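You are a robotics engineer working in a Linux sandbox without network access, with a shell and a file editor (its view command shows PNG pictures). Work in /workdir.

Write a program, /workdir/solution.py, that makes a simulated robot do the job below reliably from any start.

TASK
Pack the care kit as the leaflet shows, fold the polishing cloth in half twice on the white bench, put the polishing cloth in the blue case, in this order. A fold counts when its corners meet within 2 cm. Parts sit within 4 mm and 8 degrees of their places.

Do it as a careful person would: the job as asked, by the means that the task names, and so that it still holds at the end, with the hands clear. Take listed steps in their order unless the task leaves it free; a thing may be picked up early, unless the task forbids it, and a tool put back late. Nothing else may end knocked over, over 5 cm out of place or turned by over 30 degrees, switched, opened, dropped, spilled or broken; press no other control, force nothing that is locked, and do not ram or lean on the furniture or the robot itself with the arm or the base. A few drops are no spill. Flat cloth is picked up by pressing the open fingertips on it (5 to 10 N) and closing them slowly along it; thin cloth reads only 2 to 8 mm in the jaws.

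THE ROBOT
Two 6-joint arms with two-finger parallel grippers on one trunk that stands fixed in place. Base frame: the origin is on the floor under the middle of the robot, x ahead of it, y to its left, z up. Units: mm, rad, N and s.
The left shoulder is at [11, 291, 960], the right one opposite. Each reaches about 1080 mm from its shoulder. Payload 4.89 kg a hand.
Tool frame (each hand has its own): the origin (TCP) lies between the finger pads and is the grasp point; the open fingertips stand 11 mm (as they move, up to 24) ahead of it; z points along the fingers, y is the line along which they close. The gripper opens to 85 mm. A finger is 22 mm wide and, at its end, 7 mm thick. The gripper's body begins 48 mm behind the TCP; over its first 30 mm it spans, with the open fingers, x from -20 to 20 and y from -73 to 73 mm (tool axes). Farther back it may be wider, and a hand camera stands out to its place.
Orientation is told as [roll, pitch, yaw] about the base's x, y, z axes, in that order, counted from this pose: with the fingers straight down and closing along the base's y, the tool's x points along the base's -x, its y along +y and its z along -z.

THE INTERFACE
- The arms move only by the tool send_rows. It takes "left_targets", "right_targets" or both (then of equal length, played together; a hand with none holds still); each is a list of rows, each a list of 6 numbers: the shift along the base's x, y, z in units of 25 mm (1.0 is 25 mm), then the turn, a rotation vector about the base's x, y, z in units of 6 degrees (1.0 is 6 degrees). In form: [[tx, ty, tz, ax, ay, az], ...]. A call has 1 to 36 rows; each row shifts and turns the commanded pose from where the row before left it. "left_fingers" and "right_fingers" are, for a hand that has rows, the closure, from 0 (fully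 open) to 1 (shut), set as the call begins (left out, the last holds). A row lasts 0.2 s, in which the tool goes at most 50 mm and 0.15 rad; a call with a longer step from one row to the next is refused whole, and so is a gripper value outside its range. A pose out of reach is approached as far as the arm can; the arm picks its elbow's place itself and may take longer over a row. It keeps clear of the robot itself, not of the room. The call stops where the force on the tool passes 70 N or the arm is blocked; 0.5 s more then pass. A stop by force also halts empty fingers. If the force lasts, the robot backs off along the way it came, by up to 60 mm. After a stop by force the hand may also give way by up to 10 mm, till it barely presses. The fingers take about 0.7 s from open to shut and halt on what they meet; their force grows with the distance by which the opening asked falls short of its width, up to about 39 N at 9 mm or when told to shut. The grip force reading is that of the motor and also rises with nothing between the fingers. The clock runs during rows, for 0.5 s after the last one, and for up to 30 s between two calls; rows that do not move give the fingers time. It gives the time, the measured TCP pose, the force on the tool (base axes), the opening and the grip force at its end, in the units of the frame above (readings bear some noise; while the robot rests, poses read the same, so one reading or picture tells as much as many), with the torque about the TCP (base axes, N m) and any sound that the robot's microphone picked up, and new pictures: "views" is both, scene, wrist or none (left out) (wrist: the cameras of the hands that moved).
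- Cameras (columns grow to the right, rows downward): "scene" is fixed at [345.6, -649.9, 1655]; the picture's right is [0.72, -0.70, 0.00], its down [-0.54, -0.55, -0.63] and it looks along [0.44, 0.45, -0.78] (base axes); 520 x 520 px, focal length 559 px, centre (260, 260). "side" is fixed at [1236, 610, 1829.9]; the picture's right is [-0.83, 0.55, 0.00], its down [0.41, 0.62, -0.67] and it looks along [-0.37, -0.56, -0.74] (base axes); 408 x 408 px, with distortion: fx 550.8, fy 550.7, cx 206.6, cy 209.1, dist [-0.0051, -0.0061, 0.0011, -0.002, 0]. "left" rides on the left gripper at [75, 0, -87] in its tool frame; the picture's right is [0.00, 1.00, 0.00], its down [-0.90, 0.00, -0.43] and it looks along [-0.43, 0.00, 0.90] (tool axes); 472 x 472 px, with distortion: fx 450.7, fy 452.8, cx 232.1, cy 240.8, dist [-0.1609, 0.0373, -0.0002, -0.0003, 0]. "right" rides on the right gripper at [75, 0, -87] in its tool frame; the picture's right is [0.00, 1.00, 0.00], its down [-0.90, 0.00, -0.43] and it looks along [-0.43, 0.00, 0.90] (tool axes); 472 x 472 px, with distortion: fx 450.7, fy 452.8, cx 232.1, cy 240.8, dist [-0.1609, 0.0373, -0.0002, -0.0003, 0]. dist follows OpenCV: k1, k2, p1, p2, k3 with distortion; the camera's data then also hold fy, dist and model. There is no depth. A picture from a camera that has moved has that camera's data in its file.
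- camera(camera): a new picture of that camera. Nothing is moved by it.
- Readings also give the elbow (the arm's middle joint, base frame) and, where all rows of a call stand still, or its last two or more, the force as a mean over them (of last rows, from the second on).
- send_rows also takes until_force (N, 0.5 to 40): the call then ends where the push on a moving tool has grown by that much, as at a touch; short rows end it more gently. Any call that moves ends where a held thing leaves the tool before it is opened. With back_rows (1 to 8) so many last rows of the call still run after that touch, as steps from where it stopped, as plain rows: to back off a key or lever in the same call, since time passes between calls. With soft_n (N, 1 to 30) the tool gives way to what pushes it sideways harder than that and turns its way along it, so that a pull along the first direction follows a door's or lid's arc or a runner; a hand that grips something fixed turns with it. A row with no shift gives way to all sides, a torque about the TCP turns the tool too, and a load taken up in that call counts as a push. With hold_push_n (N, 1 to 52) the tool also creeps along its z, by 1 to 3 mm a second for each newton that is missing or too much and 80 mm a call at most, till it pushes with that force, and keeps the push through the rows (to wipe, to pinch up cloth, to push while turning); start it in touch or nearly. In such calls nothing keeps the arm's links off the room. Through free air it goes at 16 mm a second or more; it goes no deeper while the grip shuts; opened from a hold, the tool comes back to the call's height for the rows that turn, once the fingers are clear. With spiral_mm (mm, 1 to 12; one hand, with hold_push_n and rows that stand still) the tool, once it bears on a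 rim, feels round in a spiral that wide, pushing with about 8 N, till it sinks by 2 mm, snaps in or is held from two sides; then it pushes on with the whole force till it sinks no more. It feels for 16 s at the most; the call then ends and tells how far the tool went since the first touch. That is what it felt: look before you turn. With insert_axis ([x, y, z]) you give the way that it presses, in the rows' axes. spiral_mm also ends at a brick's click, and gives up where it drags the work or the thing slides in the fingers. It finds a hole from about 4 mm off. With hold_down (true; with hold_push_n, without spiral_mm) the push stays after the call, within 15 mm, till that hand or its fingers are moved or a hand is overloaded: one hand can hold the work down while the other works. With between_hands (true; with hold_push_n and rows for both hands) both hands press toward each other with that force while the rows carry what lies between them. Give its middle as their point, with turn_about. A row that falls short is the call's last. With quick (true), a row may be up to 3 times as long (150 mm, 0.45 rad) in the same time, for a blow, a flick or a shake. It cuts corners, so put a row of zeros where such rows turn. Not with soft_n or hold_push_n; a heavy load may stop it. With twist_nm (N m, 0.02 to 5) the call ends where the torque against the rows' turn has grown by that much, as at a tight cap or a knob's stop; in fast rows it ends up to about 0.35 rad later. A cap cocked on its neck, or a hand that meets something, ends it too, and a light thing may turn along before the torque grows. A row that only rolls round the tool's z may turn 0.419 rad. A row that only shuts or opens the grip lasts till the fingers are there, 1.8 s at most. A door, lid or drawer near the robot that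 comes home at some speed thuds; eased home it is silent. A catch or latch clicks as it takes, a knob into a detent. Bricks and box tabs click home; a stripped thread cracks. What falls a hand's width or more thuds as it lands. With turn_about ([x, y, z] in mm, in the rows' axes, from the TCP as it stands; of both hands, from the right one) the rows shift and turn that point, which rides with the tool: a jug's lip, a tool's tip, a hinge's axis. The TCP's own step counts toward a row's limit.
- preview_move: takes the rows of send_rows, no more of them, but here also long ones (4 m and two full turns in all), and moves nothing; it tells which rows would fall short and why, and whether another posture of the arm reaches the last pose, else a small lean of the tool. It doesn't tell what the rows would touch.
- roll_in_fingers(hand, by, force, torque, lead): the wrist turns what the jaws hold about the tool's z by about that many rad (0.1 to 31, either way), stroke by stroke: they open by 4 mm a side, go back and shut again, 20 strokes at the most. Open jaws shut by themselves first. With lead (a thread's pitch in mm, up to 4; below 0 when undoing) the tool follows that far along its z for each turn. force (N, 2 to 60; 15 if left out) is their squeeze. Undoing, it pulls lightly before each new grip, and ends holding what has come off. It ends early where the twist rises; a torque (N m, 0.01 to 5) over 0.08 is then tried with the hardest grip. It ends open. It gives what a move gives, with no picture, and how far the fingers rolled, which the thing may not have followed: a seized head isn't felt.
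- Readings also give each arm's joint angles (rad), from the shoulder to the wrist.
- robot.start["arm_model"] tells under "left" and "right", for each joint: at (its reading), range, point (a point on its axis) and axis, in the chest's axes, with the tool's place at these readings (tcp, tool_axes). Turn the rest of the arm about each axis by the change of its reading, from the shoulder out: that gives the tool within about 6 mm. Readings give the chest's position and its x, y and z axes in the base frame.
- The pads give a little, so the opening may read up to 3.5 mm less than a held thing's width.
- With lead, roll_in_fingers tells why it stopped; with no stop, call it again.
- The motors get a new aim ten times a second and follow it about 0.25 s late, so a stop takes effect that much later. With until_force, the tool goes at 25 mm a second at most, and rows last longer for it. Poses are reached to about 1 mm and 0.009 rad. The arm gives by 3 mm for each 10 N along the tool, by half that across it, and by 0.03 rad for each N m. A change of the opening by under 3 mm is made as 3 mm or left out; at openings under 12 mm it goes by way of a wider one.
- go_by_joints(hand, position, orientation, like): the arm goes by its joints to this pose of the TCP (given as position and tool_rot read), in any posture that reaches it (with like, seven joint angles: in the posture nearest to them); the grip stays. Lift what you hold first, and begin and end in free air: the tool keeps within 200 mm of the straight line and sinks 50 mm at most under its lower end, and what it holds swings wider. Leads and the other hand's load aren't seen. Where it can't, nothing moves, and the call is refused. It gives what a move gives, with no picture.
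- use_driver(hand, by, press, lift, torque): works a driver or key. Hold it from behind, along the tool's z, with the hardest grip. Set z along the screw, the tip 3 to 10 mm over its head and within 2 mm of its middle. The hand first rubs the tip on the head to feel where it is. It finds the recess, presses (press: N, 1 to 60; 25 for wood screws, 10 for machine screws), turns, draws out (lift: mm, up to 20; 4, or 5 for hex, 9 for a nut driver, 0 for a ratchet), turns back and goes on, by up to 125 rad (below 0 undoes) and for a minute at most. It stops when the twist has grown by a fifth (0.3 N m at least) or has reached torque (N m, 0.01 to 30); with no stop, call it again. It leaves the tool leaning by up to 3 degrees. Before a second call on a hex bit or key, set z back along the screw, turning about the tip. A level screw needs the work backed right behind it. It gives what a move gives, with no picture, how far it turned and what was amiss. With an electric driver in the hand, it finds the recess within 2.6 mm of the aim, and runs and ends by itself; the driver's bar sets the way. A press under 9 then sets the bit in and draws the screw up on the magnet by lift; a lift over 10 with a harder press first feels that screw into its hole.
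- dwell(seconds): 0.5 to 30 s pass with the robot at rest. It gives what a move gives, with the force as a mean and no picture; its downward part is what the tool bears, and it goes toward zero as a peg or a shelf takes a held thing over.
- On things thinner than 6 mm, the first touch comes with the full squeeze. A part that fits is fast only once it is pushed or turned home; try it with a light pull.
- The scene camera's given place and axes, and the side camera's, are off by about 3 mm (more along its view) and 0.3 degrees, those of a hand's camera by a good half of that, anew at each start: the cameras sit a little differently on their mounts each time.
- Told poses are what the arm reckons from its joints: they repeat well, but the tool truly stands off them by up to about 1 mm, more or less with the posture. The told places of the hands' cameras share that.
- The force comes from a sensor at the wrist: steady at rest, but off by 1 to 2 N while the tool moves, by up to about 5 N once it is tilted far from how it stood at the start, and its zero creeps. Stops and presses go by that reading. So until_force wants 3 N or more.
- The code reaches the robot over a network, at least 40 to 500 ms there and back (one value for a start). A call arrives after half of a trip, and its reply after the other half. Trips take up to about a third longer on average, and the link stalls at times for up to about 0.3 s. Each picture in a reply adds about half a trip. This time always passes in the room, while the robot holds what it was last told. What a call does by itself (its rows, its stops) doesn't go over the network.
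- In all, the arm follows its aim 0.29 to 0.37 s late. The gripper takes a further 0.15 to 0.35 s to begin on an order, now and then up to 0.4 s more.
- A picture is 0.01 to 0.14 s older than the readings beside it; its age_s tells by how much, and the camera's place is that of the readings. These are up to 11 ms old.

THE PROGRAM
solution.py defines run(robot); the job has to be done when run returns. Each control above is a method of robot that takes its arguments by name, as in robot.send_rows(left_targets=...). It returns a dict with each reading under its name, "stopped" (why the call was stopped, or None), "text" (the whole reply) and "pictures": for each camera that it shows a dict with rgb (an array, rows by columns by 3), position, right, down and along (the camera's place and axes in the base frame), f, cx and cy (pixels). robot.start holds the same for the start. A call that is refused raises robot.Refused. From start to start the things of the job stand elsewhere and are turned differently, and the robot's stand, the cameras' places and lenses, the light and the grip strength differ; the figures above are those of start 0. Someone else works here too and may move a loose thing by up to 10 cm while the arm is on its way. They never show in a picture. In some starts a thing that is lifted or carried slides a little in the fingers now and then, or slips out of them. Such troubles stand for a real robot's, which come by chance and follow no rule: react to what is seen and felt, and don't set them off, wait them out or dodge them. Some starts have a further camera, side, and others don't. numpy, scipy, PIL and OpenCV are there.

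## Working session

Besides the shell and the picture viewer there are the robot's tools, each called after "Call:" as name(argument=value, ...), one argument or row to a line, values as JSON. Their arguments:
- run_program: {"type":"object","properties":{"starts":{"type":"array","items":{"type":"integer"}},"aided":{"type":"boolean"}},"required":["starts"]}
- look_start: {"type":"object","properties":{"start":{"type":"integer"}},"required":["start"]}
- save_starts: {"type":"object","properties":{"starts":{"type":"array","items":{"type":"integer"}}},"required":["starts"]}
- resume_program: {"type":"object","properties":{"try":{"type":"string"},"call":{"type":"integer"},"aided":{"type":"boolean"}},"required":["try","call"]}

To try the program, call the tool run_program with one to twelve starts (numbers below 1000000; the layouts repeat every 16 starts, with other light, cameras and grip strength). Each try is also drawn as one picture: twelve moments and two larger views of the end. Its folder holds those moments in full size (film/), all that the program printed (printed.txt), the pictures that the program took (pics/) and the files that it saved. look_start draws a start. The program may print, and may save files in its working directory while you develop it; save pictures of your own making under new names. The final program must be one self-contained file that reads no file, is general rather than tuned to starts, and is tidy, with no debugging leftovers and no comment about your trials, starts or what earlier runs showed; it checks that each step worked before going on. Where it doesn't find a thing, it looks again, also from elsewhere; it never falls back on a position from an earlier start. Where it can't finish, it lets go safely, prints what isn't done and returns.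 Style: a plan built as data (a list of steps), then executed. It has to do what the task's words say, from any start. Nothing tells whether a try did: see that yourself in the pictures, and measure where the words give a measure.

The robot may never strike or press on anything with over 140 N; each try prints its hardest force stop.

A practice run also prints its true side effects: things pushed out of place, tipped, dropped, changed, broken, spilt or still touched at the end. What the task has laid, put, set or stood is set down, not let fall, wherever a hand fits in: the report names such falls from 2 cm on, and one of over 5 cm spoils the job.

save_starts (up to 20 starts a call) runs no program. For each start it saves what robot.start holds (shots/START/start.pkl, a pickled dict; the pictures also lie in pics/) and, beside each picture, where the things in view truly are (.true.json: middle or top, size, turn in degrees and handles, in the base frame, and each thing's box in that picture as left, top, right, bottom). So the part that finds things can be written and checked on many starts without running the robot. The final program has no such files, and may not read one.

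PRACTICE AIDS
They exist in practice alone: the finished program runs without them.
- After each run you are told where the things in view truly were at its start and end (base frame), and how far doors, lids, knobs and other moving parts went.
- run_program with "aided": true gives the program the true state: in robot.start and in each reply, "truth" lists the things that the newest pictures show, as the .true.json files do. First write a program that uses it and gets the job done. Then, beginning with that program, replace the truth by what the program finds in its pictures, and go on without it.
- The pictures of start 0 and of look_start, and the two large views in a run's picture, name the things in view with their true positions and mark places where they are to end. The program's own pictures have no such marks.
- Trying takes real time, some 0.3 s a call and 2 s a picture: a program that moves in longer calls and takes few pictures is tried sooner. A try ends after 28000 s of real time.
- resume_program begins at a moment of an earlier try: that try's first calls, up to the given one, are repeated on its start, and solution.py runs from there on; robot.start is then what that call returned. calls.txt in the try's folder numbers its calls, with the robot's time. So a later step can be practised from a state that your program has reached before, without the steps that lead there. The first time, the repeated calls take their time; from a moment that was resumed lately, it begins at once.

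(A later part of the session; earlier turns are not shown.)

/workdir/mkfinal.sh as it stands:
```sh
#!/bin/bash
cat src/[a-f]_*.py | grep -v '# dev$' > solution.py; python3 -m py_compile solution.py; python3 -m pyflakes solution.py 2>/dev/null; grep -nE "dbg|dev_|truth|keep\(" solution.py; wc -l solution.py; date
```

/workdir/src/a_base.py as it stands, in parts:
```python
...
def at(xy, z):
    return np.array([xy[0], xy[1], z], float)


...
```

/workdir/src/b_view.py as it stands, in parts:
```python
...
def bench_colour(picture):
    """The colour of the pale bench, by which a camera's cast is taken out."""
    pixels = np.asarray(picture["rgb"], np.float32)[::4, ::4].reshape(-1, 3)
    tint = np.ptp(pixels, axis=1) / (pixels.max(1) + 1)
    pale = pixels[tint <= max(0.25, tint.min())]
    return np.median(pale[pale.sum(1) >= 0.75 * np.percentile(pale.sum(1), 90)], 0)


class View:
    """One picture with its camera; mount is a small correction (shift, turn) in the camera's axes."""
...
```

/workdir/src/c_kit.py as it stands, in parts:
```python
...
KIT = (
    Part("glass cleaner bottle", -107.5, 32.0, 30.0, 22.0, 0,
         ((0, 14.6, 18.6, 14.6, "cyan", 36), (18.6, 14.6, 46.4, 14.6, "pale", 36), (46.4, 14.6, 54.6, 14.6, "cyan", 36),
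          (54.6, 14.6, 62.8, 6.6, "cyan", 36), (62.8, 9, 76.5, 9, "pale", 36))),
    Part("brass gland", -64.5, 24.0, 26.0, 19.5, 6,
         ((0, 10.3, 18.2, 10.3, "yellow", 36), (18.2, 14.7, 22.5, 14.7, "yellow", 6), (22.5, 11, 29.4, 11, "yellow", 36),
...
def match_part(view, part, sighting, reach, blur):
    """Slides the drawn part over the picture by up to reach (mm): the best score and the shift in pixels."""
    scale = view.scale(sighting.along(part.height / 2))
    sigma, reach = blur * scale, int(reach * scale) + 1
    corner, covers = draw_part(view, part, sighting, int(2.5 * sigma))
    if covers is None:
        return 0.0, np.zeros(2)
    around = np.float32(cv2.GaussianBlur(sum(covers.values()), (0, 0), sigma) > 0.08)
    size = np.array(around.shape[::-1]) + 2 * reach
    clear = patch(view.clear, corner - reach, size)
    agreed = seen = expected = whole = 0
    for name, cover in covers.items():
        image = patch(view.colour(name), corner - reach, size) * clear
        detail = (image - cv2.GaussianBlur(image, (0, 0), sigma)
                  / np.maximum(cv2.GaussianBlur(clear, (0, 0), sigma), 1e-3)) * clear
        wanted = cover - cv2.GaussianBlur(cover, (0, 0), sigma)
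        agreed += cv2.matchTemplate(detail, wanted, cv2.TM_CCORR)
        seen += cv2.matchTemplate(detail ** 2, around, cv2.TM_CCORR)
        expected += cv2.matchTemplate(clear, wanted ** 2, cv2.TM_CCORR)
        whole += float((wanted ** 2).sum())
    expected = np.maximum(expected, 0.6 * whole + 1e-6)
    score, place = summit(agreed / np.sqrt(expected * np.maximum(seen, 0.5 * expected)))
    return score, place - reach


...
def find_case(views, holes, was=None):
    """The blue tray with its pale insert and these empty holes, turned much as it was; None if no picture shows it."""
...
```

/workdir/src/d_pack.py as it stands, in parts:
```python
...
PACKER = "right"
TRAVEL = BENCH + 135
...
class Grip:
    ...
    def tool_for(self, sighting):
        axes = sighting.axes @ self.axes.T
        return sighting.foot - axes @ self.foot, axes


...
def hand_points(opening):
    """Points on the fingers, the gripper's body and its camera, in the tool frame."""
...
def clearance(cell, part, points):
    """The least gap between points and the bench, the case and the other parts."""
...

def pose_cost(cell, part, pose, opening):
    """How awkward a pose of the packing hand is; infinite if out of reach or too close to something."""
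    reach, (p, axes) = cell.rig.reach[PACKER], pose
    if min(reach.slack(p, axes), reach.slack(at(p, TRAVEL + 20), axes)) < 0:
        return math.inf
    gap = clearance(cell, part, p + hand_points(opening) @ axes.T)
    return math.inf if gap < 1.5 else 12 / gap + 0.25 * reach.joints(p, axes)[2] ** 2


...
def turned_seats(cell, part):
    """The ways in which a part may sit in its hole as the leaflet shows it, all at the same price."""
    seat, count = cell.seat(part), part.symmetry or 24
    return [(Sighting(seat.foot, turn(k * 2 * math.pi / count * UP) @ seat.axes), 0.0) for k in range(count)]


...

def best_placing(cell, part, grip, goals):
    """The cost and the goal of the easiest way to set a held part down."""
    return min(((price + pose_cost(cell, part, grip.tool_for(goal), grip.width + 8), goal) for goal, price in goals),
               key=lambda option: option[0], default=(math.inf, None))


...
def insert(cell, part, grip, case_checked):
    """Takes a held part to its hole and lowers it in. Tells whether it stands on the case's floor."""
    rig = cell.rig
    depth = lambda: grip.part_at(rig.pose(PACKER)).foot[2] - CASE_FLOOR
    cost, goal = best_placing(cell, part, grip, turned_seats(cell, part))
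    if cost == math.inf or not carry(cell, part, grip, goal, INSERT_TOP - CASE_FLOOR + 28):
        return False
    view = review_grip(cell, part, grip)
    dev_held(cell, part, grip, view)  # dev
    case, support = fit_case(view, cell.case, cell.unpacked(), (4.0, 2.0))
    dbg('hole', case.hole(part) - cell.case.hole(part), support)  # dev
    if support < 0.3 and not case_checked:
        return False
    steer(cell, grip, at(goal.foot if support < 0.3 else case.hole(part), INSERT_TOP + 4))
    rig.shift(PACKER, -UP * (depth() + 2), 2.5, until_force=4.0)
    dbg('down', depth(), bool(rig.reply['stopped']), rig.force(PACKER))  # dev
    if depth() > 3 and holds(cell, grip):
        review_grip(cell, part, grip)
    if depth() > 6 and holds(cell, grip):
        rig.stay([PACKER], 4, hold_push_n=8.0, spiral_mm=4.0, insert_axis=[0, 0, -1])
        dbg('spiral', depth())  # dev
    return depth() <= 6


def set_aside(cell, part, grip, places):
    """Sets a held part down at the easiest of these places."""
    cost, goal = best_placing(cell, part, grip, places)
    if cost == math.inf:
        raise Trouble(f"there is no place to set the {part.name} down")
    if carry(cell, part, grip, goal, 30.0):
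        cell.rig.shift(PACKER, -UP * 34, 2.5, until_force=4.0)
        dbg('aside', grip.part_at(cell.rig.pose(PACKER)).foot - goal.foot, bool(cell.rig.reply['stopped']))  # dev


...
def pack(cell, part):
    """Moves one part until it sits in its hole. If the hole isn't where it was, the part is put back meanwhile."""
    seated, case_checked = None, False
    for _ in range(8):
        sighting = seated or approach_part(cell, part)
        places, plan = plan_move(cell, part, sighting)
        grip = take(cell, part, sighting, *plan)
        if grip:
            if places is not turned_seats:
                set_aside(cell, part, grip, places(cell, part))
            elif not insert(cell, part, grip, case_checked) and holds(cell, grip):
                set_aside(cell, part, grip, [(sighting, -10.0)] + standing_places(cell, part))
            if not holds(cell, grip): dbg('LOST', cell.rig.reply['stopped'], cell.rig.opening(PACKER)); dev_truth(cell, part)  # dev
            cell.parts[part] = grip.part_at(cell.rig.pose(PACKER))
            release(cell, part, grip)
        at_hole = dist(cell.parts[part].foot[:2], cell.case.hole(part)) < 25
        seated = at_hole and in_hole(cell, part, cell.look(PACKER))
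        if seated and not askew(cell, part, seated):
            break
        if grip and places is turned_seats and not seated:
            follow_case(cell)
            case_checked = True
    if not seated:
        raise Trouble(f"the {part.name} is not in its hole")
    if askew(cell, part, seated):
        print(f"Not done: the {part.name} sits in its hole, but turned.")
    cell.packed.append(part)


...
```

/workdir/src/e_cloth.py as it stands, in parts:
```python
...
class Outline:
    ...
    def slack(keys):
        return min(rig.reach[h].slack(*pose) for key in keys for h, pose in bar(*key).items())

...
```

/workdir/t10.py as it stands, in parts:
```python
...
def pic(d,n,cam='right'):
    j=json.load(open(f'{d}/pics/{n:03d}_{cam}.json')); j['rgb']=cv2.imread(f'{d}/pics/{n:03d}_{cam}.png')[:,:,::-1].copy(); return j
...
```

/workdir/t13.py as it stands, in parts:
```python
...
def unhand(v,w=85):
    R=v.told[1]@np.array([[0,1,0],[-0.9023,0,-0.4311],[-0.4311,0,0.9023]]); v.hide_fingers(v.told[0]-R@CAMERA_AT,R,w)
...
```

```bash
cd /workdir && for n in 101 102 104; do echo == $n; awk '/^DROP/{buf=""} {buf=buf"\n"$0} /^PACKFAIL/{print buf; getline; print}' runs/042_start$n/log.txt | cut -c1-140 | grep -v "^pre\|^at\|^close\|truly held"; done; grep -c ^DROP runs/042*/log.txt; grep -h "^PACKED" runs/042*/log.txt | awk '$NF>150'
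```

```text
== 101

DROP drying capsule [1.00 0.57 -0.18] 808.0
LOST None 0.00
   truth drying capsule [[739.0 -225.0 767.0] tilt 127 local [4.71 1.83]]
follow [[0.01 0.51] 0.00]
follow fit [1.43 -1.10] 0.01 1.10
best drying capsule [743.3 -222.6 773.0] 0.58
again [741.6 -223.8 776.2] 90.0 0.61
   LYING False [22.9 7.43 9.15] 17.2 0.61 true tilt 127 level 760.0
drying capsule [741.6 -223.8 776.2] 0.61 [[0.00 0.00 -0.00] 0.30] 26.0 44.0 lying_places
width -26.0 32.8 [1.30 1.70 2.20]
seated [-5.09 8.14 0.00] 0.39 0.00
seated [6.27 -6.97 0.00] 0.06 0.00
seated [3.05 -7.90 0.00] 0.12 0.00
best drying capsule [742.1 -206.7 773.0] 0.54
again [740.8 -207.4 782.1] 131.3 0.53
   LYING False [15.4 3.32 -0.95] -31.2 0.53 true tilt 115 level 760.0
drying capsule [740.8 -207.4 782.1] 0.53 [[-0.00 0.00 0.00] -0.55] 26.0 44.0 lying_places
touch [-1.13 -1.64 9.30] stopped in row 7 (right hand):
seated [-5.05 9.24 0.00] 0.22 0.00
seated [5.13 -8.11 0.00] 0.05 0.00
seated [2.72 -9.01 0.00] 0.11 0.00
best drying capsule [743.2 -208.4 773.0] 0.56
again [741.8 -208.7 781.8] 131.3 0.56
   LYING False [16.5 3.05 -1.18] -31.2 0.56 true tilt 117 level 760.0
drying capsule [741.8 -208.7 781.8] 0.56 [[0.00 0.00 -0.00] -0.55] 26.0 44.0 lying_places
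touch [1.32 -0.66 8.10] stopped in row 7 (right hand):
seated [-5.00 9.01 0.00] 0.22 0.00
seated [-7.90 12.9 0.00] 0.15 0.00
seated [2.61 -9.68 0.00] 0.11 0.00
best drying capsule [743.4 -209.0 773.0] 0.57
again [742.2 -209.6 782.2] 134.7 0.54
   LYING False [15.6 1.78 -1.79] -34.7 0.54 true tilt 117 level 760.0
drying capsule [742.2 -209.6 782.2] 0.54 [[-0.00 0.00 0.00] -0.61] 26.0 44.0 lying_places
touch [-1.47 0.50 11.0] stopped in row 7 (right hand):
seated [-5.05 9.05 0.00] 0.25 0.00
seated [-7.88 12.9 0.00] 0.17 0.00
seated [2.60 -9.90 0.00] 0.11 0.00
best drying capsule [759.1 -209.6 760.0] 0.56
again [748.9 -225.8 744.2] 28.6 4.98
   LYING False [-0.27 -5.80 -6.13] 180.0 4.98 true tilt 119 level 760.0
drying capsule [748.9 -225.8 744.2] 4.98 [[-0.00 0.00 0.00] -0.00] 26.0 44.0 standing_places
width -0.10 42.9 [0.20 -7.40 4.30]
aside [-0.04 0.59 -4.72] False
best drying capsule [779.0 -383.0 757.0] 0.71
again [778.2 -385.3 761.0] 93.4 0.75
   LYING False [-0.01 -0.27 2.73] 180.0 0.75 true tilt 90 level 744.0
drying capsule [778.2 -385.3 761.0] 0.75 [[-0.00 -0.66 0.00] -0.00] 26.0 44.0 standing_places
width -0.30 42.8 [0.70 -0.50 1.80]
aside [0.72 0.91 2.66] True
best drying capsule [746.8 -389.0 744.0] 0.80
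again [746.8 -388.6 744.0] 0.00 0.82
drying capsule [746.8 -388.6 744.0] 0.82 [[0.00 -0.00 0.00] -0.26] 26.0 44.0 turned_seats
width -0.10 42.8 [-0.60 -0.10 2.10]
LOST stopped in row 1 (right hand): the held thing left the tool; the commanded pose is now the measured one 0.00
   truth drying capsule [[776.0 -392.0 757.0] tilt 90 local [-41.9 -161.7]]
follow [[-1.64 4.21] 0.00]
follow fit [-1.58 3.51] -0.00 2.00
PACKFAIL the drying capsule is not in its hole
   truth drying capsule [[776.0 -392.0 757.0] tilt 90 local [-42.1 -165.5]]
== 102

DROP glass cleaner bottle [0.80 0.33 -2.45] 817.0
LOST None 0.00
   truth glass cleaner bottle [[660.0 -352.0 767.0] tilt 113 local [-7.03 -47.5]]
seated [-9.89 -6.82 0.00] 0.32 0.00
seated [0.60 4.85 0.00] 0.02 0.00
seated [-7.30 -2.86 0.00] 0.11 0.00
follow [[0.92 -0.27] 0.00]
follow fit [0.09 -0.06] -0.00 5.83
best glass cleaner bottle [659.1 -325.3 775.0] 0.48
again [660.1 -326.8 786.7] 131.3 0.51
   LYING False [28.7 22.8 -5.55] -4.69 0.51 true tilt 113 level 760.0
glass cleaner bottle [660.1 -326.8 786.7] 0.51 [[0.00 -0.00 0.00] -0.08] 30.0 48.0 lying_places
width -30.0 25.7 [0.20 0.20 0.30]
best glass cleaner bottle [664.4 -335.8 775.0] 0.48
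again [660.3 -335.8 783.2] 93.4 0.71
   LYING False [19.4 49.3 13.9] 60.0 0.71 true tilt 113 level 760.0
glass cleaner bottle [660.3 -335.8 783.2] 0.71 [[-0.26 0.15 0.00] -2.09] 30.0 48.0 standing_places
width -30.0 25.5 [0.30 -0.10 0.10]
best glass cleaner bottle [659.3 -325.0 775.0] 0.49
again [660.7 -326.6 787.3] 134.7 0.51
   LYING False [27.8 23.2 -6.58] -4.69 0.51 true tilt 113 level 760.0
glass cleaner bottle [660.7 -326.6 787.3] 0.51 [[0.00 -0.00 0.00] -0.08] 30.0 48.0 lying_places
width -30.0 25.4 [0.10 0.00 0.20]
best glass cleaner bottle [664.4 -335.4 775.0] 0.48
again [660.0 -335.8 783.0] 93.4 0.71
   LYING False [19.1 49.3 13.8] 60.0 0.71 true tilt 113 level 760.0
glass cleaner bottle [660.0 -335.8 783.0] 0.71 [[-0.26 0.15 0.00] -2.09] 30.0 48.0 standing_places
width -30.0 21.4 [0.00 0.10 0.30]
best glass cleaner bottle [659.5 -325.2 775.0] 0.49
again [660.3 -326.8 787.4] 134.7 0.50
   LYING False [27.4 23.0 -6.45] -4.69 0.50 true tilt 113 level 760.0
glass cleaner bottle [660.3 -326.8 787.4] 0.50 [[0.00 0.00 -0.00] -0.08] 30.0 48.0 lying_places
width -30.0 26.2 [0.00 0.10 0.50]
best glass cleaner bottle [664.1 -336.4 775.0] 0.47
again [659.9 -337.0 782.6] 93.4 0.69
   LYING False [18.0 50.1 13.3] 63.4 0.69 true tilt 113 level 760.0
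glass cleaner bottle [659.9 -337.0 782.6] 0.69 [[-0.27 0.13 0.00] -2.03] 30.0 48.0 standing_places
width -30.0 23.4 [0.00 -0.50 0.10]
best glass cleaner bottle [658.3 -326.0 775.0] 0.49
again [659.7 -327.7 786.6] 131.3 0.47
   LYING False [29.4 23.0 -5.66] -4.69 0.47 true tilt 113 level 760.0
glass cleaner bottle [659.7 -327.7 786.6] 0.47 [[0.00 -0.00 0.00] -0.08] 30.0 48.0 lying_places
width -30.0 24.5 [0.00 -0.40 0.30]
PACKFAIL the glass cleaner bottle is not in its hole
   truth glass cleaner bottle [[659.0 -353.0 767.0] tilt 113 local [-7.69 -48.9]]
== 104

DROP brass gland [0.60 0.50 1.61] 796.0
LOST None 0.00
   truth brass gland [[750.0 -203.0 761.0] tilt 43 local [42.0 54.8]]
follow [[0.58 -1.01] 0.00]
follow fit [0.03 0.11] -0.00 4.97
best brass gland [744.1 -176.5 742.5] 0.63
again [745.5 -188.7 748.9] 43.5 0.74
   LYING False [-0.85 1.32 2.00] -74.4 0.74 true tilt 43 level 740.0
brass gland [745.5 -188.7 748.9] 0.74 [[0.29 0.08 -0.00] -1.30] 26.0 44.0 standing_places
width 3.60 36.9 [0.50 0.70 2.00]
aside [1.10 -0.16 1.09] True
best brass gland [775.2 -401.3 744.0] 0.61
again [775.2 -401.2 744.0] 0.00 0.67
brass gland [775.2 -401.2 744.0] 0.67 [[0.00 -0.00 0.00] -0.30] 26.0 44.0 turned_seats
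width 0.00 36.5 [0.50 0.40 0.60]
LOST stopped in row 3 (right hand): the held thing left the tool; the commanded pose is now the measured one 0.00
   truth brass gland [[760.0 -388.0 757.0] tilt 90 local [52.5 -130.3]]
follow [[0.48 -1.37] 0.00]
follow fit [0.05 -0.07] -0.00 4.88
best brass gland [781.8 -393.8 757.0] 0.51
again [779.4 -395.0 758.4] 90.0 0.52
   LYING False [1.32 0.24 1.42] 158.1 0.52 true tilt 90 level 744.0
brass gland [779.4 -395.0 758.4] 0.52 [[-0.25 -0.61 0.00] 2.76] 26.0 44.0 standing_places
width 4.00 36.7 [0.60 0.40 -1.50]
PACKFAIL there is no place to set the brass gland down
   truth brass gland [[761.0 -387.0 757.0] tilt 90 local [53.5 -129.2]]

DROP grease tub [0.93 0.55 2.04] 817.0
LOST None 0.00
   truth grease tub [[747.0 -262.0 768.0] tilt 53 local [-3.96 -4.25]]
follow [[0.74 -1.31] 0.00]
follow fit [-0.12 0.26] 0.00 3.20
best grease tub [747.7 -239.6 768.1] 0.83
again [753.8 -246.7 757.4] 53.9 0.93
   LYING False [0.35 1.94 0.22] -115.9 0.93 true tilt 53 level 760.0
PACKFAIL the grease tub is out of reach
   truth grease tub [[747.0 -262.0 768.0] tilt 53 local [-3.74 -4.48]]
runs/042_start100/log.txt:4
runs/042_start101/log.txt:4
runs/042_start102/log.txt:4
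runs/042_start103/log.txt:4
runs/042_start104/log.txt:4
runs/042_start105/log.txt:4
PACKED drying capsule 186.1
PACKED glass cleaner bottle 187.7
PACKED drying capsule 158.8
PACKED touch-up paint pot 253.6
PACKED stopping plug 187.0
PACKED glass cleaner bottle 204.2
PACKED brass gland 226.0
PACKED drying capsule 221.0
```

```bash
cd /workdir && python3 - <<'E'
p='src/d_pack.py'; s=open(p).read()
def sub(a,b,n=1):
    global s
    assert s.count(a)==n,(a,s.count(a)); s=s.replace(a,b)
sub('''def pose_cost(cell, part, pose, opening):
    """How awkward a pose of the packing hand is; infinite if out of reach or too close to something."""
    reach, (p, axes) = cell.rig.reach[PACKER], pose
    if min(reach.slack(p, axes), reach.slack(at(p, TRAVEL + 20), axes)) < 0:
        return math.inf
    gap = clearance(cell, part, p + hand_points(opening) @ axes.T)
''','''def pose_cost(cell, part, pose, opening, give=0.0):
    """How awkward a pose of the packing hand is; infinite if out of reach or too close to something by over give (mm)."""
    reach, (p, axes) = cell.rig.reach[PACKER], pose
    if min(reach.slack(p, axes), reach.slack(at(p, TRAVEL + 20), axes)) + 2 * give < 0:
        return math.inf
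    gap = clearance(cell, part, p + hand_points(opening) @ axes.T) + give
''')
sub('''def best_placing(cell, part, grip, goals):
    """The cost and the goal of the easiest way to set a held part down."""
    return min(((price + pose_cost(cell, part, grip.tool_for(goal), grip.width + 8), goal) for goal, price in goals),
''','''def best_placing(cell, part, grip, goals, give=0.0):
    """The cost and the goal of the easiest way to set a held part down."""
    return min(((price + pose_cost(cell, part, grip.tool_for(goal), grip.width + 8, give), goal) for goal, price in goals),
''')
sub('''cost, goal = best_placing(cell, part, grip, turned_seats(cell, part))''','''cost, goal = best_placing(cell, part, grip, turned_seats(cell, part), give=1.0)''')
sub('''cost, goal = best_placing(cell, part, grip, places)''','''cost, goal = best_placing(cell, part, grip, places, give=2.0)''')
sub('''set_aside(cell, part, grip, places(cell, part))''','''set_aside(cell, part, grip, places(cell, part) + [(sighting, 100.0)])''')
sub('''    for _ in range(8):
        sighting = seated''','''    for _ in range(12):
        sighting = seated''')
open(p,'w').write(s)
p='src/c_kit.py'; s=open(p).read()
sub("expected = np.maximum(expected, 0.6 * whole + 1e-6)","expected = np.maximum(expected, max(0.6 * whole, 1.0))")
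open(p,'w').write(s)
E
cat t20.py t17.py L.py
```

```text
from t13 import *
# collects, for every dropped part of an e26 run, the three views after the drop
def cases2(run):
    out=[]
    for d in sorted(glob.glob(f'runs/{run}_*')):
        txt=open(d+'/log.txt').read()
        ev=re.findall(r'(LOST \w+|PACKFAIL).*\n   truth (\D+) (?:\[\[(.*?)\] tilt (\d+)|None)',txt)
        sc=sorted(int(os.path.basename(f)[:3]) for f in glob.glob(d+'/pics/*_scene.png'))[1:]
        ns=sorted(int(os.path.basename(f)[:3]) for f in glob.glob(d+'/pics/*_right.png'))[1:]
        white=bench_colour(pic(d,ns[0])); V=[View(pic(d,n),white) for n in ns[:13]]
        case=find_case(V[:4],KIT); mount,case=calibrate_mount(V[4:],case)
        for n,(e,name,c,tilt) in zip(sc,ev):
            if e=='PACKFAIL' or not c: continue
            W=[View(pic(d,k),white,mount) for k in [k for k in ns if k>n+1][:5]]
            W=[v for v in W if v.position[2]>930][:3]
            for v in W: unhand(v)
            out.append((d[-3:],dict(name=name,centre=[float(x) for x in c.split()],tilt=int(tilt)),W,case))
    return out
if __name__=='__main__':
    C=[c for r in sys.argv[1:] for c in cases2(r) if c[1]['centre'][2]>700]; pickle.dump(C,open('tilted.pkl','wb')); rows=[]
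    for s,t,W,case in C:
        print(s,t)
        ims=[]
        for v in W:
            c=np.array(t['centre']); u=v.project(c); k=2.2/v.scale(c)
            im=cv2.warpAffine(np.uint8(np.clip(v.rgb*190,0,255)),np.array([[k,0,100-u[0]*k],[0,k,100-u[1]*k]]),(200,200),flags=cv2.INTER_CUBIC)[::-1,::-1].copy()
            cv2.putText(im,s,(2,12),0,0.45,(255,0,255),1); ims.append(im)
        rows.append(np.hstack(ims))
    while len(rows)%2: rows.append(rows[0]*0)
    cv2.imwrite('v/a.png',np.vstack([np.hstack(rows[i:i+2]) for i in range(0,len(rows),2)])[:,:,::-1])
from t13 import *
C=[c for f in sys.argv[1:] for c in pickle.load(open(f,'rb'))]; rows=[]
P={p.name:p for p in KIT}
class DV: ARM_MODEL=eval([l for l in open("dev.py") if l.startswith("ARM_MODEL")][0][12:])
class FR:
    start={'chest position':[0,0,960],'arm_model':DV.ARM_MODEL,**{h+k:[0,0,0] for h in HANDS for k in ('_position','_tool_rot')}}
for s,t,W,case in C:
    for v in W: v.maps={}
    part=P[t['name']]; c=np.array(t['centre']); cell=Cell(FR()); cell.case=case; t0=time.time()
    cell.packed=list(KIT[:KIT.index(part)])
    b=best_sighting(cell,W,part,0.85)
    if b is None: print(s,t['name'][:8],t['tilt'],c,None); continue
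    f=refine_part(W[0],part,b,6.0) if b.upright else refine_toppled(W,part,b); t1=time.time()
    for places in (turned_seats, standing_places, lying_places)[not f.upright:]:
        plan=plan_grasp(cell,part,f,places(cell,part))
        if plan: break
    print(s,t['name'][:8],t['tilt'],c,'lvl',b.level,'tilt %.0f>%.0f'%tuple(np.degrees(np.arccos([b.axes[2,2],f.axes[2,2]]))),np.round(f.along(part.height/2)-c,1),'%.2f>%.2f'%(b.score,f.score),'%.1fs %.1fs'%(t1-t0,time.time()-t1),plan and (places.__name__[:5],np.round(tilt_and_yaw(plan[0].tool_for(f)[1])[0],2).tolist(),plan[0].width,plan[1]))
    try: rows.append(np.hstack([overlay(v,part,f,130,maps=(i==2)) for i,v in enumerate(W)]))
    except Exception as e: print(e)
while len(rows)%4: rows.append(rows[0]*0)
cv2.imwrite('v/a.png',np.vstack([np.hstack(rows[i:i+4]) for i in range(0,len(rows),4)])[:,:,::-1])
import glob as _g
for _f in sorted(_g.glob('/workdir/src/[a-z]_*.py')): exec(compile(open(_f).read(), _f, 'exec'))
import pickle, glob, json, sys, time
from sheet import sheet
```

```bash
cd /workdir && cp tilted.pkl tilted_old.pkl && python3 - <<'E'
s=open('t20.py').read()
s=s.replace('''(?:\\[\\[(.*?)\\] tilt (\\d+)|None)',txt)''','''(?:\\[\\[(.*?)\\] tilt (\\d+)|None).*\\n((?:(?:seated|follow).*\\n)*)',txt)''')
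s=s.replace("for n,(e,name,c,tilt) in","for n,(e,name,c,tilt,skip) in")
s=s.replace('''[k for k in ns if k>n+1][:5]]''','''[k for k in ns if k>n+1][skip.count("\\n"):][:3]]''')
s=s.replace("            W=[v for v in W if v.position[2]>930][:3]\n","            if int(tilt)<10 or len(W)<3: continue\n")
s=s.replace("tilted.pkl","tilted2.pkl")
open('t22.py','w').write(s)
E
python3 t22.py 042 && time python3 t17.py tilted2.pkl
```

```text
Traceback (most recent call last):
  File "/workdir/t22.py", line 20, in <module>
    C=[c for r in sys.argv[1:] for c in cases2(r) if c[1]['centre'][2]>700]; pickle.dump(C,open('tilted2.pkl','wb')); rows=[]
                                        ~~~~~~^^^
  File "/workdir/t22.py", line 11, in cases2
    case=find_case(V[:4],KIT); mount,case=calibrate_mount(V[4:],case)
                                          ~~~~~~~~~~~~~~~^^^^^^^^^^^^
  File "/workdir/src/c_kit.py", line 350, in calibrate_mount
    fits = [(view, *fit_case(view, case, KIT)) for view in views]
                    ~~~~~~~~^^^^^^^^^^^^^^^^^
  File "/workdir/src/c_kit.py", line 340, in fit_case
    rims = hole_rims(view, case, parts, reach)
  File "/workdir/src/c_kit.py", line 313, in hole_rims
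    centre = at(case.hole(part), INSERT_TOP)
                ^^^^^^^^^
AttributeError: 'NoneType' object has no attribute 'hole'
```

```bash
cd /workdir && for d in runs/042*; do echo $d $(awk '/^close/{exit} {n++} END{print n}' $d/log.txt) $(ls $d/pics | grep right.png | head -14 | cut -c1-3 | tr '\n' ' '); done; grep -n "def unhand" -A6 t1*.py | head -12
```

```text
runs/042_start100 6 000 003 006 009 011 014 017 022 028 031 034 038 042 048
runs/042_start101 6 000 003 006 008 011 014 017 022 027 031 034 037 041 057
runs/042_start102 6 000 003 006 008 011 014 017 022 027 031 034 037 041 055
runs/042_start103 6 000 003 006 008 011 014 017 022 028 031 034 038 042 058
runs/042_start104 12 000 003 006 008 011 014 016 019 022 025 028 033 039 042
runs/042_start105 6 000 003 006 009 011 015 018 024 029 033 036 040 044 060
t13.py:3:def unhand(v,w=85):
t13.py-4-    R=v.told[1]@np.array([[0,1,0],[-0.9023,0,-0.4311],[-0.4311,0,0.9023]]); v.hide_fingers(v.told[0]-R@CAMERA_AT,R,w)
t13.py-5-def cases(run):
t13.py-6-    out=[]
t13.py-7-    for d in sorted(glob.glob(f'runs/{run}_*')):
t13.py-8-        txt=open(d+'/log.txt').read()
t13.py-9-        T=[eval(m) for m in re.findall(r'LOST None\n   truth (\{.*\})',txt)]
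```

```bash
cd /workdir && cat > t23.py <<'E'
from t13 import *
for d in sorted(glob.glob('runs/042_*')):
    ns=sorted(int(os.path.basename(f)[:3]) for f in glob.glob(d+'/pics/*_right.png'))[1:]
    white=bench_colour(pic(d,ns[0])); V=[View(pic(d,n),white) for n in ns[:4]]
    a=find_case(V,KIT)
    for v in V: unhand(v)
    b=find_case(V,KIT)
    print(d,a,b)
E
python3 t23.py
```

```text
runs/042_start100 Case(xy=array([ 772.33, -459.56]), yaw=np.float64(3.5604716740684323)) Case(xy=array([ 772.74, -459.26]), yaw=np.float64(3.5604716740684323))
runs/042_start101 Case(xy=array([ 732.13, -359.56]), yaw=np.float64(0.47123889803846897)) Case(xy=array([ 732.21, -359.64]), yaw=np.float64(0.47123889803846897))
runs/042_start102 Case(xy=array([ 740.6 , -455.33]), yaw=np.float64(5.8643062867009474)) Case(xy=array([ 741.02, -455.36]), yaw=np.float64(5.8643062867009474))
runs/042_start103 Case(xy=array([ 650.21, -447.1 ]), yaw=np.float64(0.0)) Case(xy=array([ 655.79, -446.62]), yaw=np.float64(0.05235987755982989))
runs/042_start104 Case(xy=array([ 769.26, -373.3 ]), yaw=np.float64(0.0)) Case(xy=array([ 770.49, -373.25]), yaw=np.float64(0.0))
runs/042_start105 None Case(xy=array([ 794.92, -440.33]), yaw=np.float64(5.8643062867009474))
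```

```bash
cd /workdir && python3 - <<'E'
s=open('t22.py').read()
s=s.replace("        case=find_case(V[:4],KIT);","        for v in V: unhand(v)\n        case=find_case(V[:4],KIT);")
open('t22.py','w').write(s)
E
python3 t22.py 042 >/dev/null && time python3 t17.py tilted2.pkl 2>&1 | cut -c1-170; sed -i 's/^TOPPLED = .*/TOPPLED = LYING + slanted(1.0, 16) + slanted(0.5, 8) + slanted(2.05, 16)/' src/c_kit.py; python3 t17.py tilted2.pkl 2>&1 | cut -c1-170
```

```text
100 brass gl 90 [ 840. -527.  771.] lvl 760.0 tilt 90>90 [ 0.9 -0.2  2. ] 0.48>0.52 3.8s 0.1s ('stand', [0.04, -0.66, 0.0], 26.0, 44.0)
100 drying c 90 [ 738. -509.  757.] lvl 744.0 tilt 90>97 [0.5 0.4 3.7] 0.60>0.73 2.9s 0.2s ('stand', [-0.59, 0.3, 0.0], 26.0, 44.0)
101 glass cl 62 [ 643. -257.  774.] lvl 760.0 tilt 57>61 [ 0.5 -0.5  3.4] 0.75>0.86 2.7s 0.0s ('stand', [-0.0, 0.0, 0.0], 30.0, 48.0)
101 drying c 127 [ 739. -225.  767.] lvl 760.0 tilt 90>87 [22.5  7.7 10.1] 0.58>0.58 2.1s 2.0s ('lying', [-0.0, -0.0, 0.0], 26.0, 44.0)
101 drying c 90 [ 776. -392.  757.] None
102 glass cl 113 [ 660. -352.  767.] lvl 760.0 tilt 90>131 [27.8 18.8 -5.7] 0.48>0.56 4.6s 1.1s ('lying', [0.0, 0.0, -0.0], 30.0, 48.0)
102 brass gl 90 [ 718. -401.  757.] lvl 744.0 tilt 90>87 [0.8 1.1 1.9] 0.62>0.59 6.6s 0.2s ('stand', [0.3, -0.59, 0.0], 26.0, 44.0)
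103 glass cl 90 [ 796. -210.  755.] lvl 740.0 tilt 90>93 [0.6 0.1 1.6] 0.83>0.88 2.3s 0.1s ('stand', [0.13, 0.27, -0.0], 30.0, 48.0)
103 stopping 82 [ 728. -245.  751.] lvl 740.0 tilt 90>83 [ 0.5 -1.2  1.7] 0.81>0.87 12.5s 0.2s ('stand', [-0.3, -0.59, 0.0], 23.0, 41.0)
103 drying c 90 [ 846. -379.  753.] lvl 740.0 tilt 29>29 [-23.8   7.8  11.8] 0.80>0.75 2.1s 0.0s ('stand', [0.0, 0.0, -0.0], 26.0, 44.0)
103 touch-up 89 [ 692. -261.  755.] lvl 740.0 tilt 90>93 [-0.8 -0.5  3.2] 0.77>0.82 5.9s 0.3s ('stand', [-0.65, 0.13, 0.0], 29.5, 47.5)
103 touch-up 89 [ 681. -458.  759.] lvl 744.0 tilt 90>90 [0.7 0.3 2.5] 0.66>0.74 6.0s 0.2s ('stand', [-0.41, 0.52, 0.0], 29.5, 47.5)
103 touch-up 89 [ 685. -450.  759.] lvl 744.0 tilt 90>93 [0.5 0.4 2.4] 0.68>0.77 3.9s 0.3s ('stand', [-0.47, 0.62, 0.0], 29.5, 47.5)
104 brass gl 43 [ 750. -203.  761.] lvl 740.0 tilt 57>44 [-0.9  0.9  2.1] 0.63>0.72 5.2s 0.1s ('stand', [0.29, 0.08, -0.0], 26.0, 44.0)
104 brass gl 90 [ 760. -388.  757.] lvl 744.0 tilt 90>90 [1.4 0.2 1.3] 0.51>0.58 3.3s 0.1s ('stand', [-0.25, -0.61, 0.0], 26.0, 44.0)
104 grease t 53 [ 747. -262.  768.] lvl 760.0 tilt 57>50 [-0.4  1.6 -0.8] 0.82>0.92 2.3s 1.5s None
104 stopping 82 [ 686. -201.  751.] lvl 740.0 tilt 90>83 [ 0.9 -0.   1.1] 0.73>0.73 13.4s 0.6s ('lying', [0.0, 0.0, -0.0], np.float64(32.23979725250498), np.float64(50.23
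105 glass cl 90 [ 845. -237.  755.] lvl 740.0 tilt 90>93 [-0.1  0.1  1.8] 0.80>0.90 22.3s 0.1s ('stand', [-0.27, 0.13, 0.0], 30.0, 48.0)
105 brass gl 90 [ 708. -175.  753.] lvl 740.0 tilt 90>87 [0.7 0.  0.1] 0.69>0.73 12.9s 0.2s ('stand', [-0.66, -0.0, 0.0], 26.0, 44.0)
105 drying c 90 [ 827. -234.  753.] lvl 740.0 tilt 90>90 [-0.  -1.3  2.6] 0.81>0.87 1.2s 2.0s ('lying', [0.0, -0.0, 0.0], 26.0, 44.0)
100 brass gl 90 [ 840. -527.  771.] lvl 760.0 tilt 90>90 [ 0.9 -0.2  2. ] 0.48>0.52 4.8s 0.1s ('stand', [0.04, -0.66, 0.0], 26.0, 44.0)
100 drying c 90 [ 738. -509.  757.] lvl 744.0 tilt 90>97 [0.5 0.4 3.7] 0.60>0.73 3.6s 0.2s ('stand', [-0.59, 0.3, 0.0], 26.0, 44.0)
101 glass cl 62 [ 643. -257.  774.] lvl 760.0 tilt 57>61 [ 0.5 -0.5  3.4] 0.75>0.86 3.3s 0.0s ('stand', [-0.0, 0.0, 0.0], 30.0, 48.0)
101 drying c 127 [ 739. -225.  767.] lvl 760.0 tilt 117>138 [ 1.4 -0.8 -0.6] 0.63>0.82 2.7s 1.3s ('lying', [-0.0, 0.0, 0.0], 26.0, 44.0)
101 drying c 90 [ 776. -392.  757.] None
102 glass cl 113 [ 660. -352.  767.] None
102 brass gl 90 [ 718. -401.  757.] lvl 744.0 tilt 90>87 [0.8 1.1 1.9] 0.62>0.59 8.1s 0.2s ('stand', [0.3, -0.59, 0.0], 26.0, 44.0)
103 glass cl 90 [ 796. -210.  755.] lvl 740.0 tilt 90>93 [0.6 0.1 1.6] 0.83>0.88 2.6s 0.1s ('stand', [0.13, 0.27, -0.0], 30.0, 48.0)
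103 stopping 82 [ 728. -245.  751.] lvl 740.0 tilt 90>83 [ 0.5 -1.2  1.7] 0.81>0.87 14.3s 0.2s ('stand', [-0.3, -0.59, 0.0], 23.0, 41.0)
103 drying c 90 [ 846. -379.  753.] lvl 740.0 tilt 29>29 [-23.8   7.8  11.8] 0.80>0.75 2.2s 0.0s ('stand', [0.0, 0.0, -0.0], 26.0, 44.0)
103 touch-up 89 [ 692. -261.  755.] lvl 740.0 tilt 90>93 [-0.8 -0.5  3.2] 0.77>0.82 6.5s 0.2s ('stand', [-0.65, 0.13, 0.0], 29.5, 47.5)
103 touch-up 89 [ 681. -458.  759.] lvl 744.0 tilt 90>90 [0.7 0.3 2.5] 0.66>0.74 6.4s 0.2s ('stand', [-0.41, 0.52, 0.0], 29.5, 47.5)
103 touch-up 89 [ 685. -450.  759.] lvl 744.0 tilt 90>93 [0.5 0.4 2.4] 0.68>0.77 4.5s 0.3s ('stand', [-0.47, 0.62, 0.0], 29.5, 47.5)
104 brass gl 43 [ 750. -203.  761.] lvl 740.0 tilt 57>44 [-0.9  0.9  2.1] 0.63>0.72 6.0s 0.0s ('stand', [0.29, 0.08, -0.0], 26.0, 44.0)
104 brass gl 90 [ 760. -388.  757.] lvl 744.0 tilt 90>90 [1.4 0.2 1.3] 0.51>0.58 3.6s 0.1s ('stand', [-0.25, -0.61, 0.0], 26.0, 44.0)
104 grease t 53 [ 747. -262.  768.] lvl 760.0 tilt 57>50 [-0.4  1.6 -0.8] 0.82>0.92 2.7s 1.5s None
104 stopping 82 [ 686. -201.  751.] lvl 740.0 tilt 90>83 [ 0.9 -0.   1.1] 0.73>0.73 17.5s 0.6s ('lying', [0.0, 0.0, -0.0], np.float64(32.23979725250498), np.float64(50.23
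105 glass cl 90 [ 845. -237.  755.] lvl 740.0 tilt 90>93 [-0.1  0.1  1.8] 0.80>0.90 30.9s 0.1s ('stand', [-0.27, 0.13, 0.0], 30.0, 48.0)
105 brass gl 90 [ 708. -175.  753.] lvl 740.0 tilt 90>87 [0.7 0.  0.1] 0.69>0.73 18.5s 0.2s ('stand', [-0.66, -0.0, 0.0], 26.0, 44.0)
105 drying c 90 [ 827. -234.  753.] lvl 740.0 tilt 90>90 [-0.  -1.3  2.6] 0.81>0.87 1.6s 2.2s ('lying', [0.0, -0.0, 0.0], 26.0, 44.0)
real	2m6.294s
user	2m6.122s
sys	0m0.696s
```

```bash
cd /workdir && ./mkfinal.sh && awk 'length>125{print FILENAME": "FNR": "length}' solution.py; head -5 solution.py; grep -n "#" solution.py | grep -v "# -----"; cp solution.py old/solution_043.py; cp -r src old/src_043
```

```text
1606 solution.py
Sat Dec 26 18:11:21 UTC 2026
solution.py: 907: 126
solution.py: 1444: 126
solution.py: 1458: 126
solution.py: 1506: 127
import math
from dataclasses import dataclass, replace
from functools import lru_cache

import cv2
```

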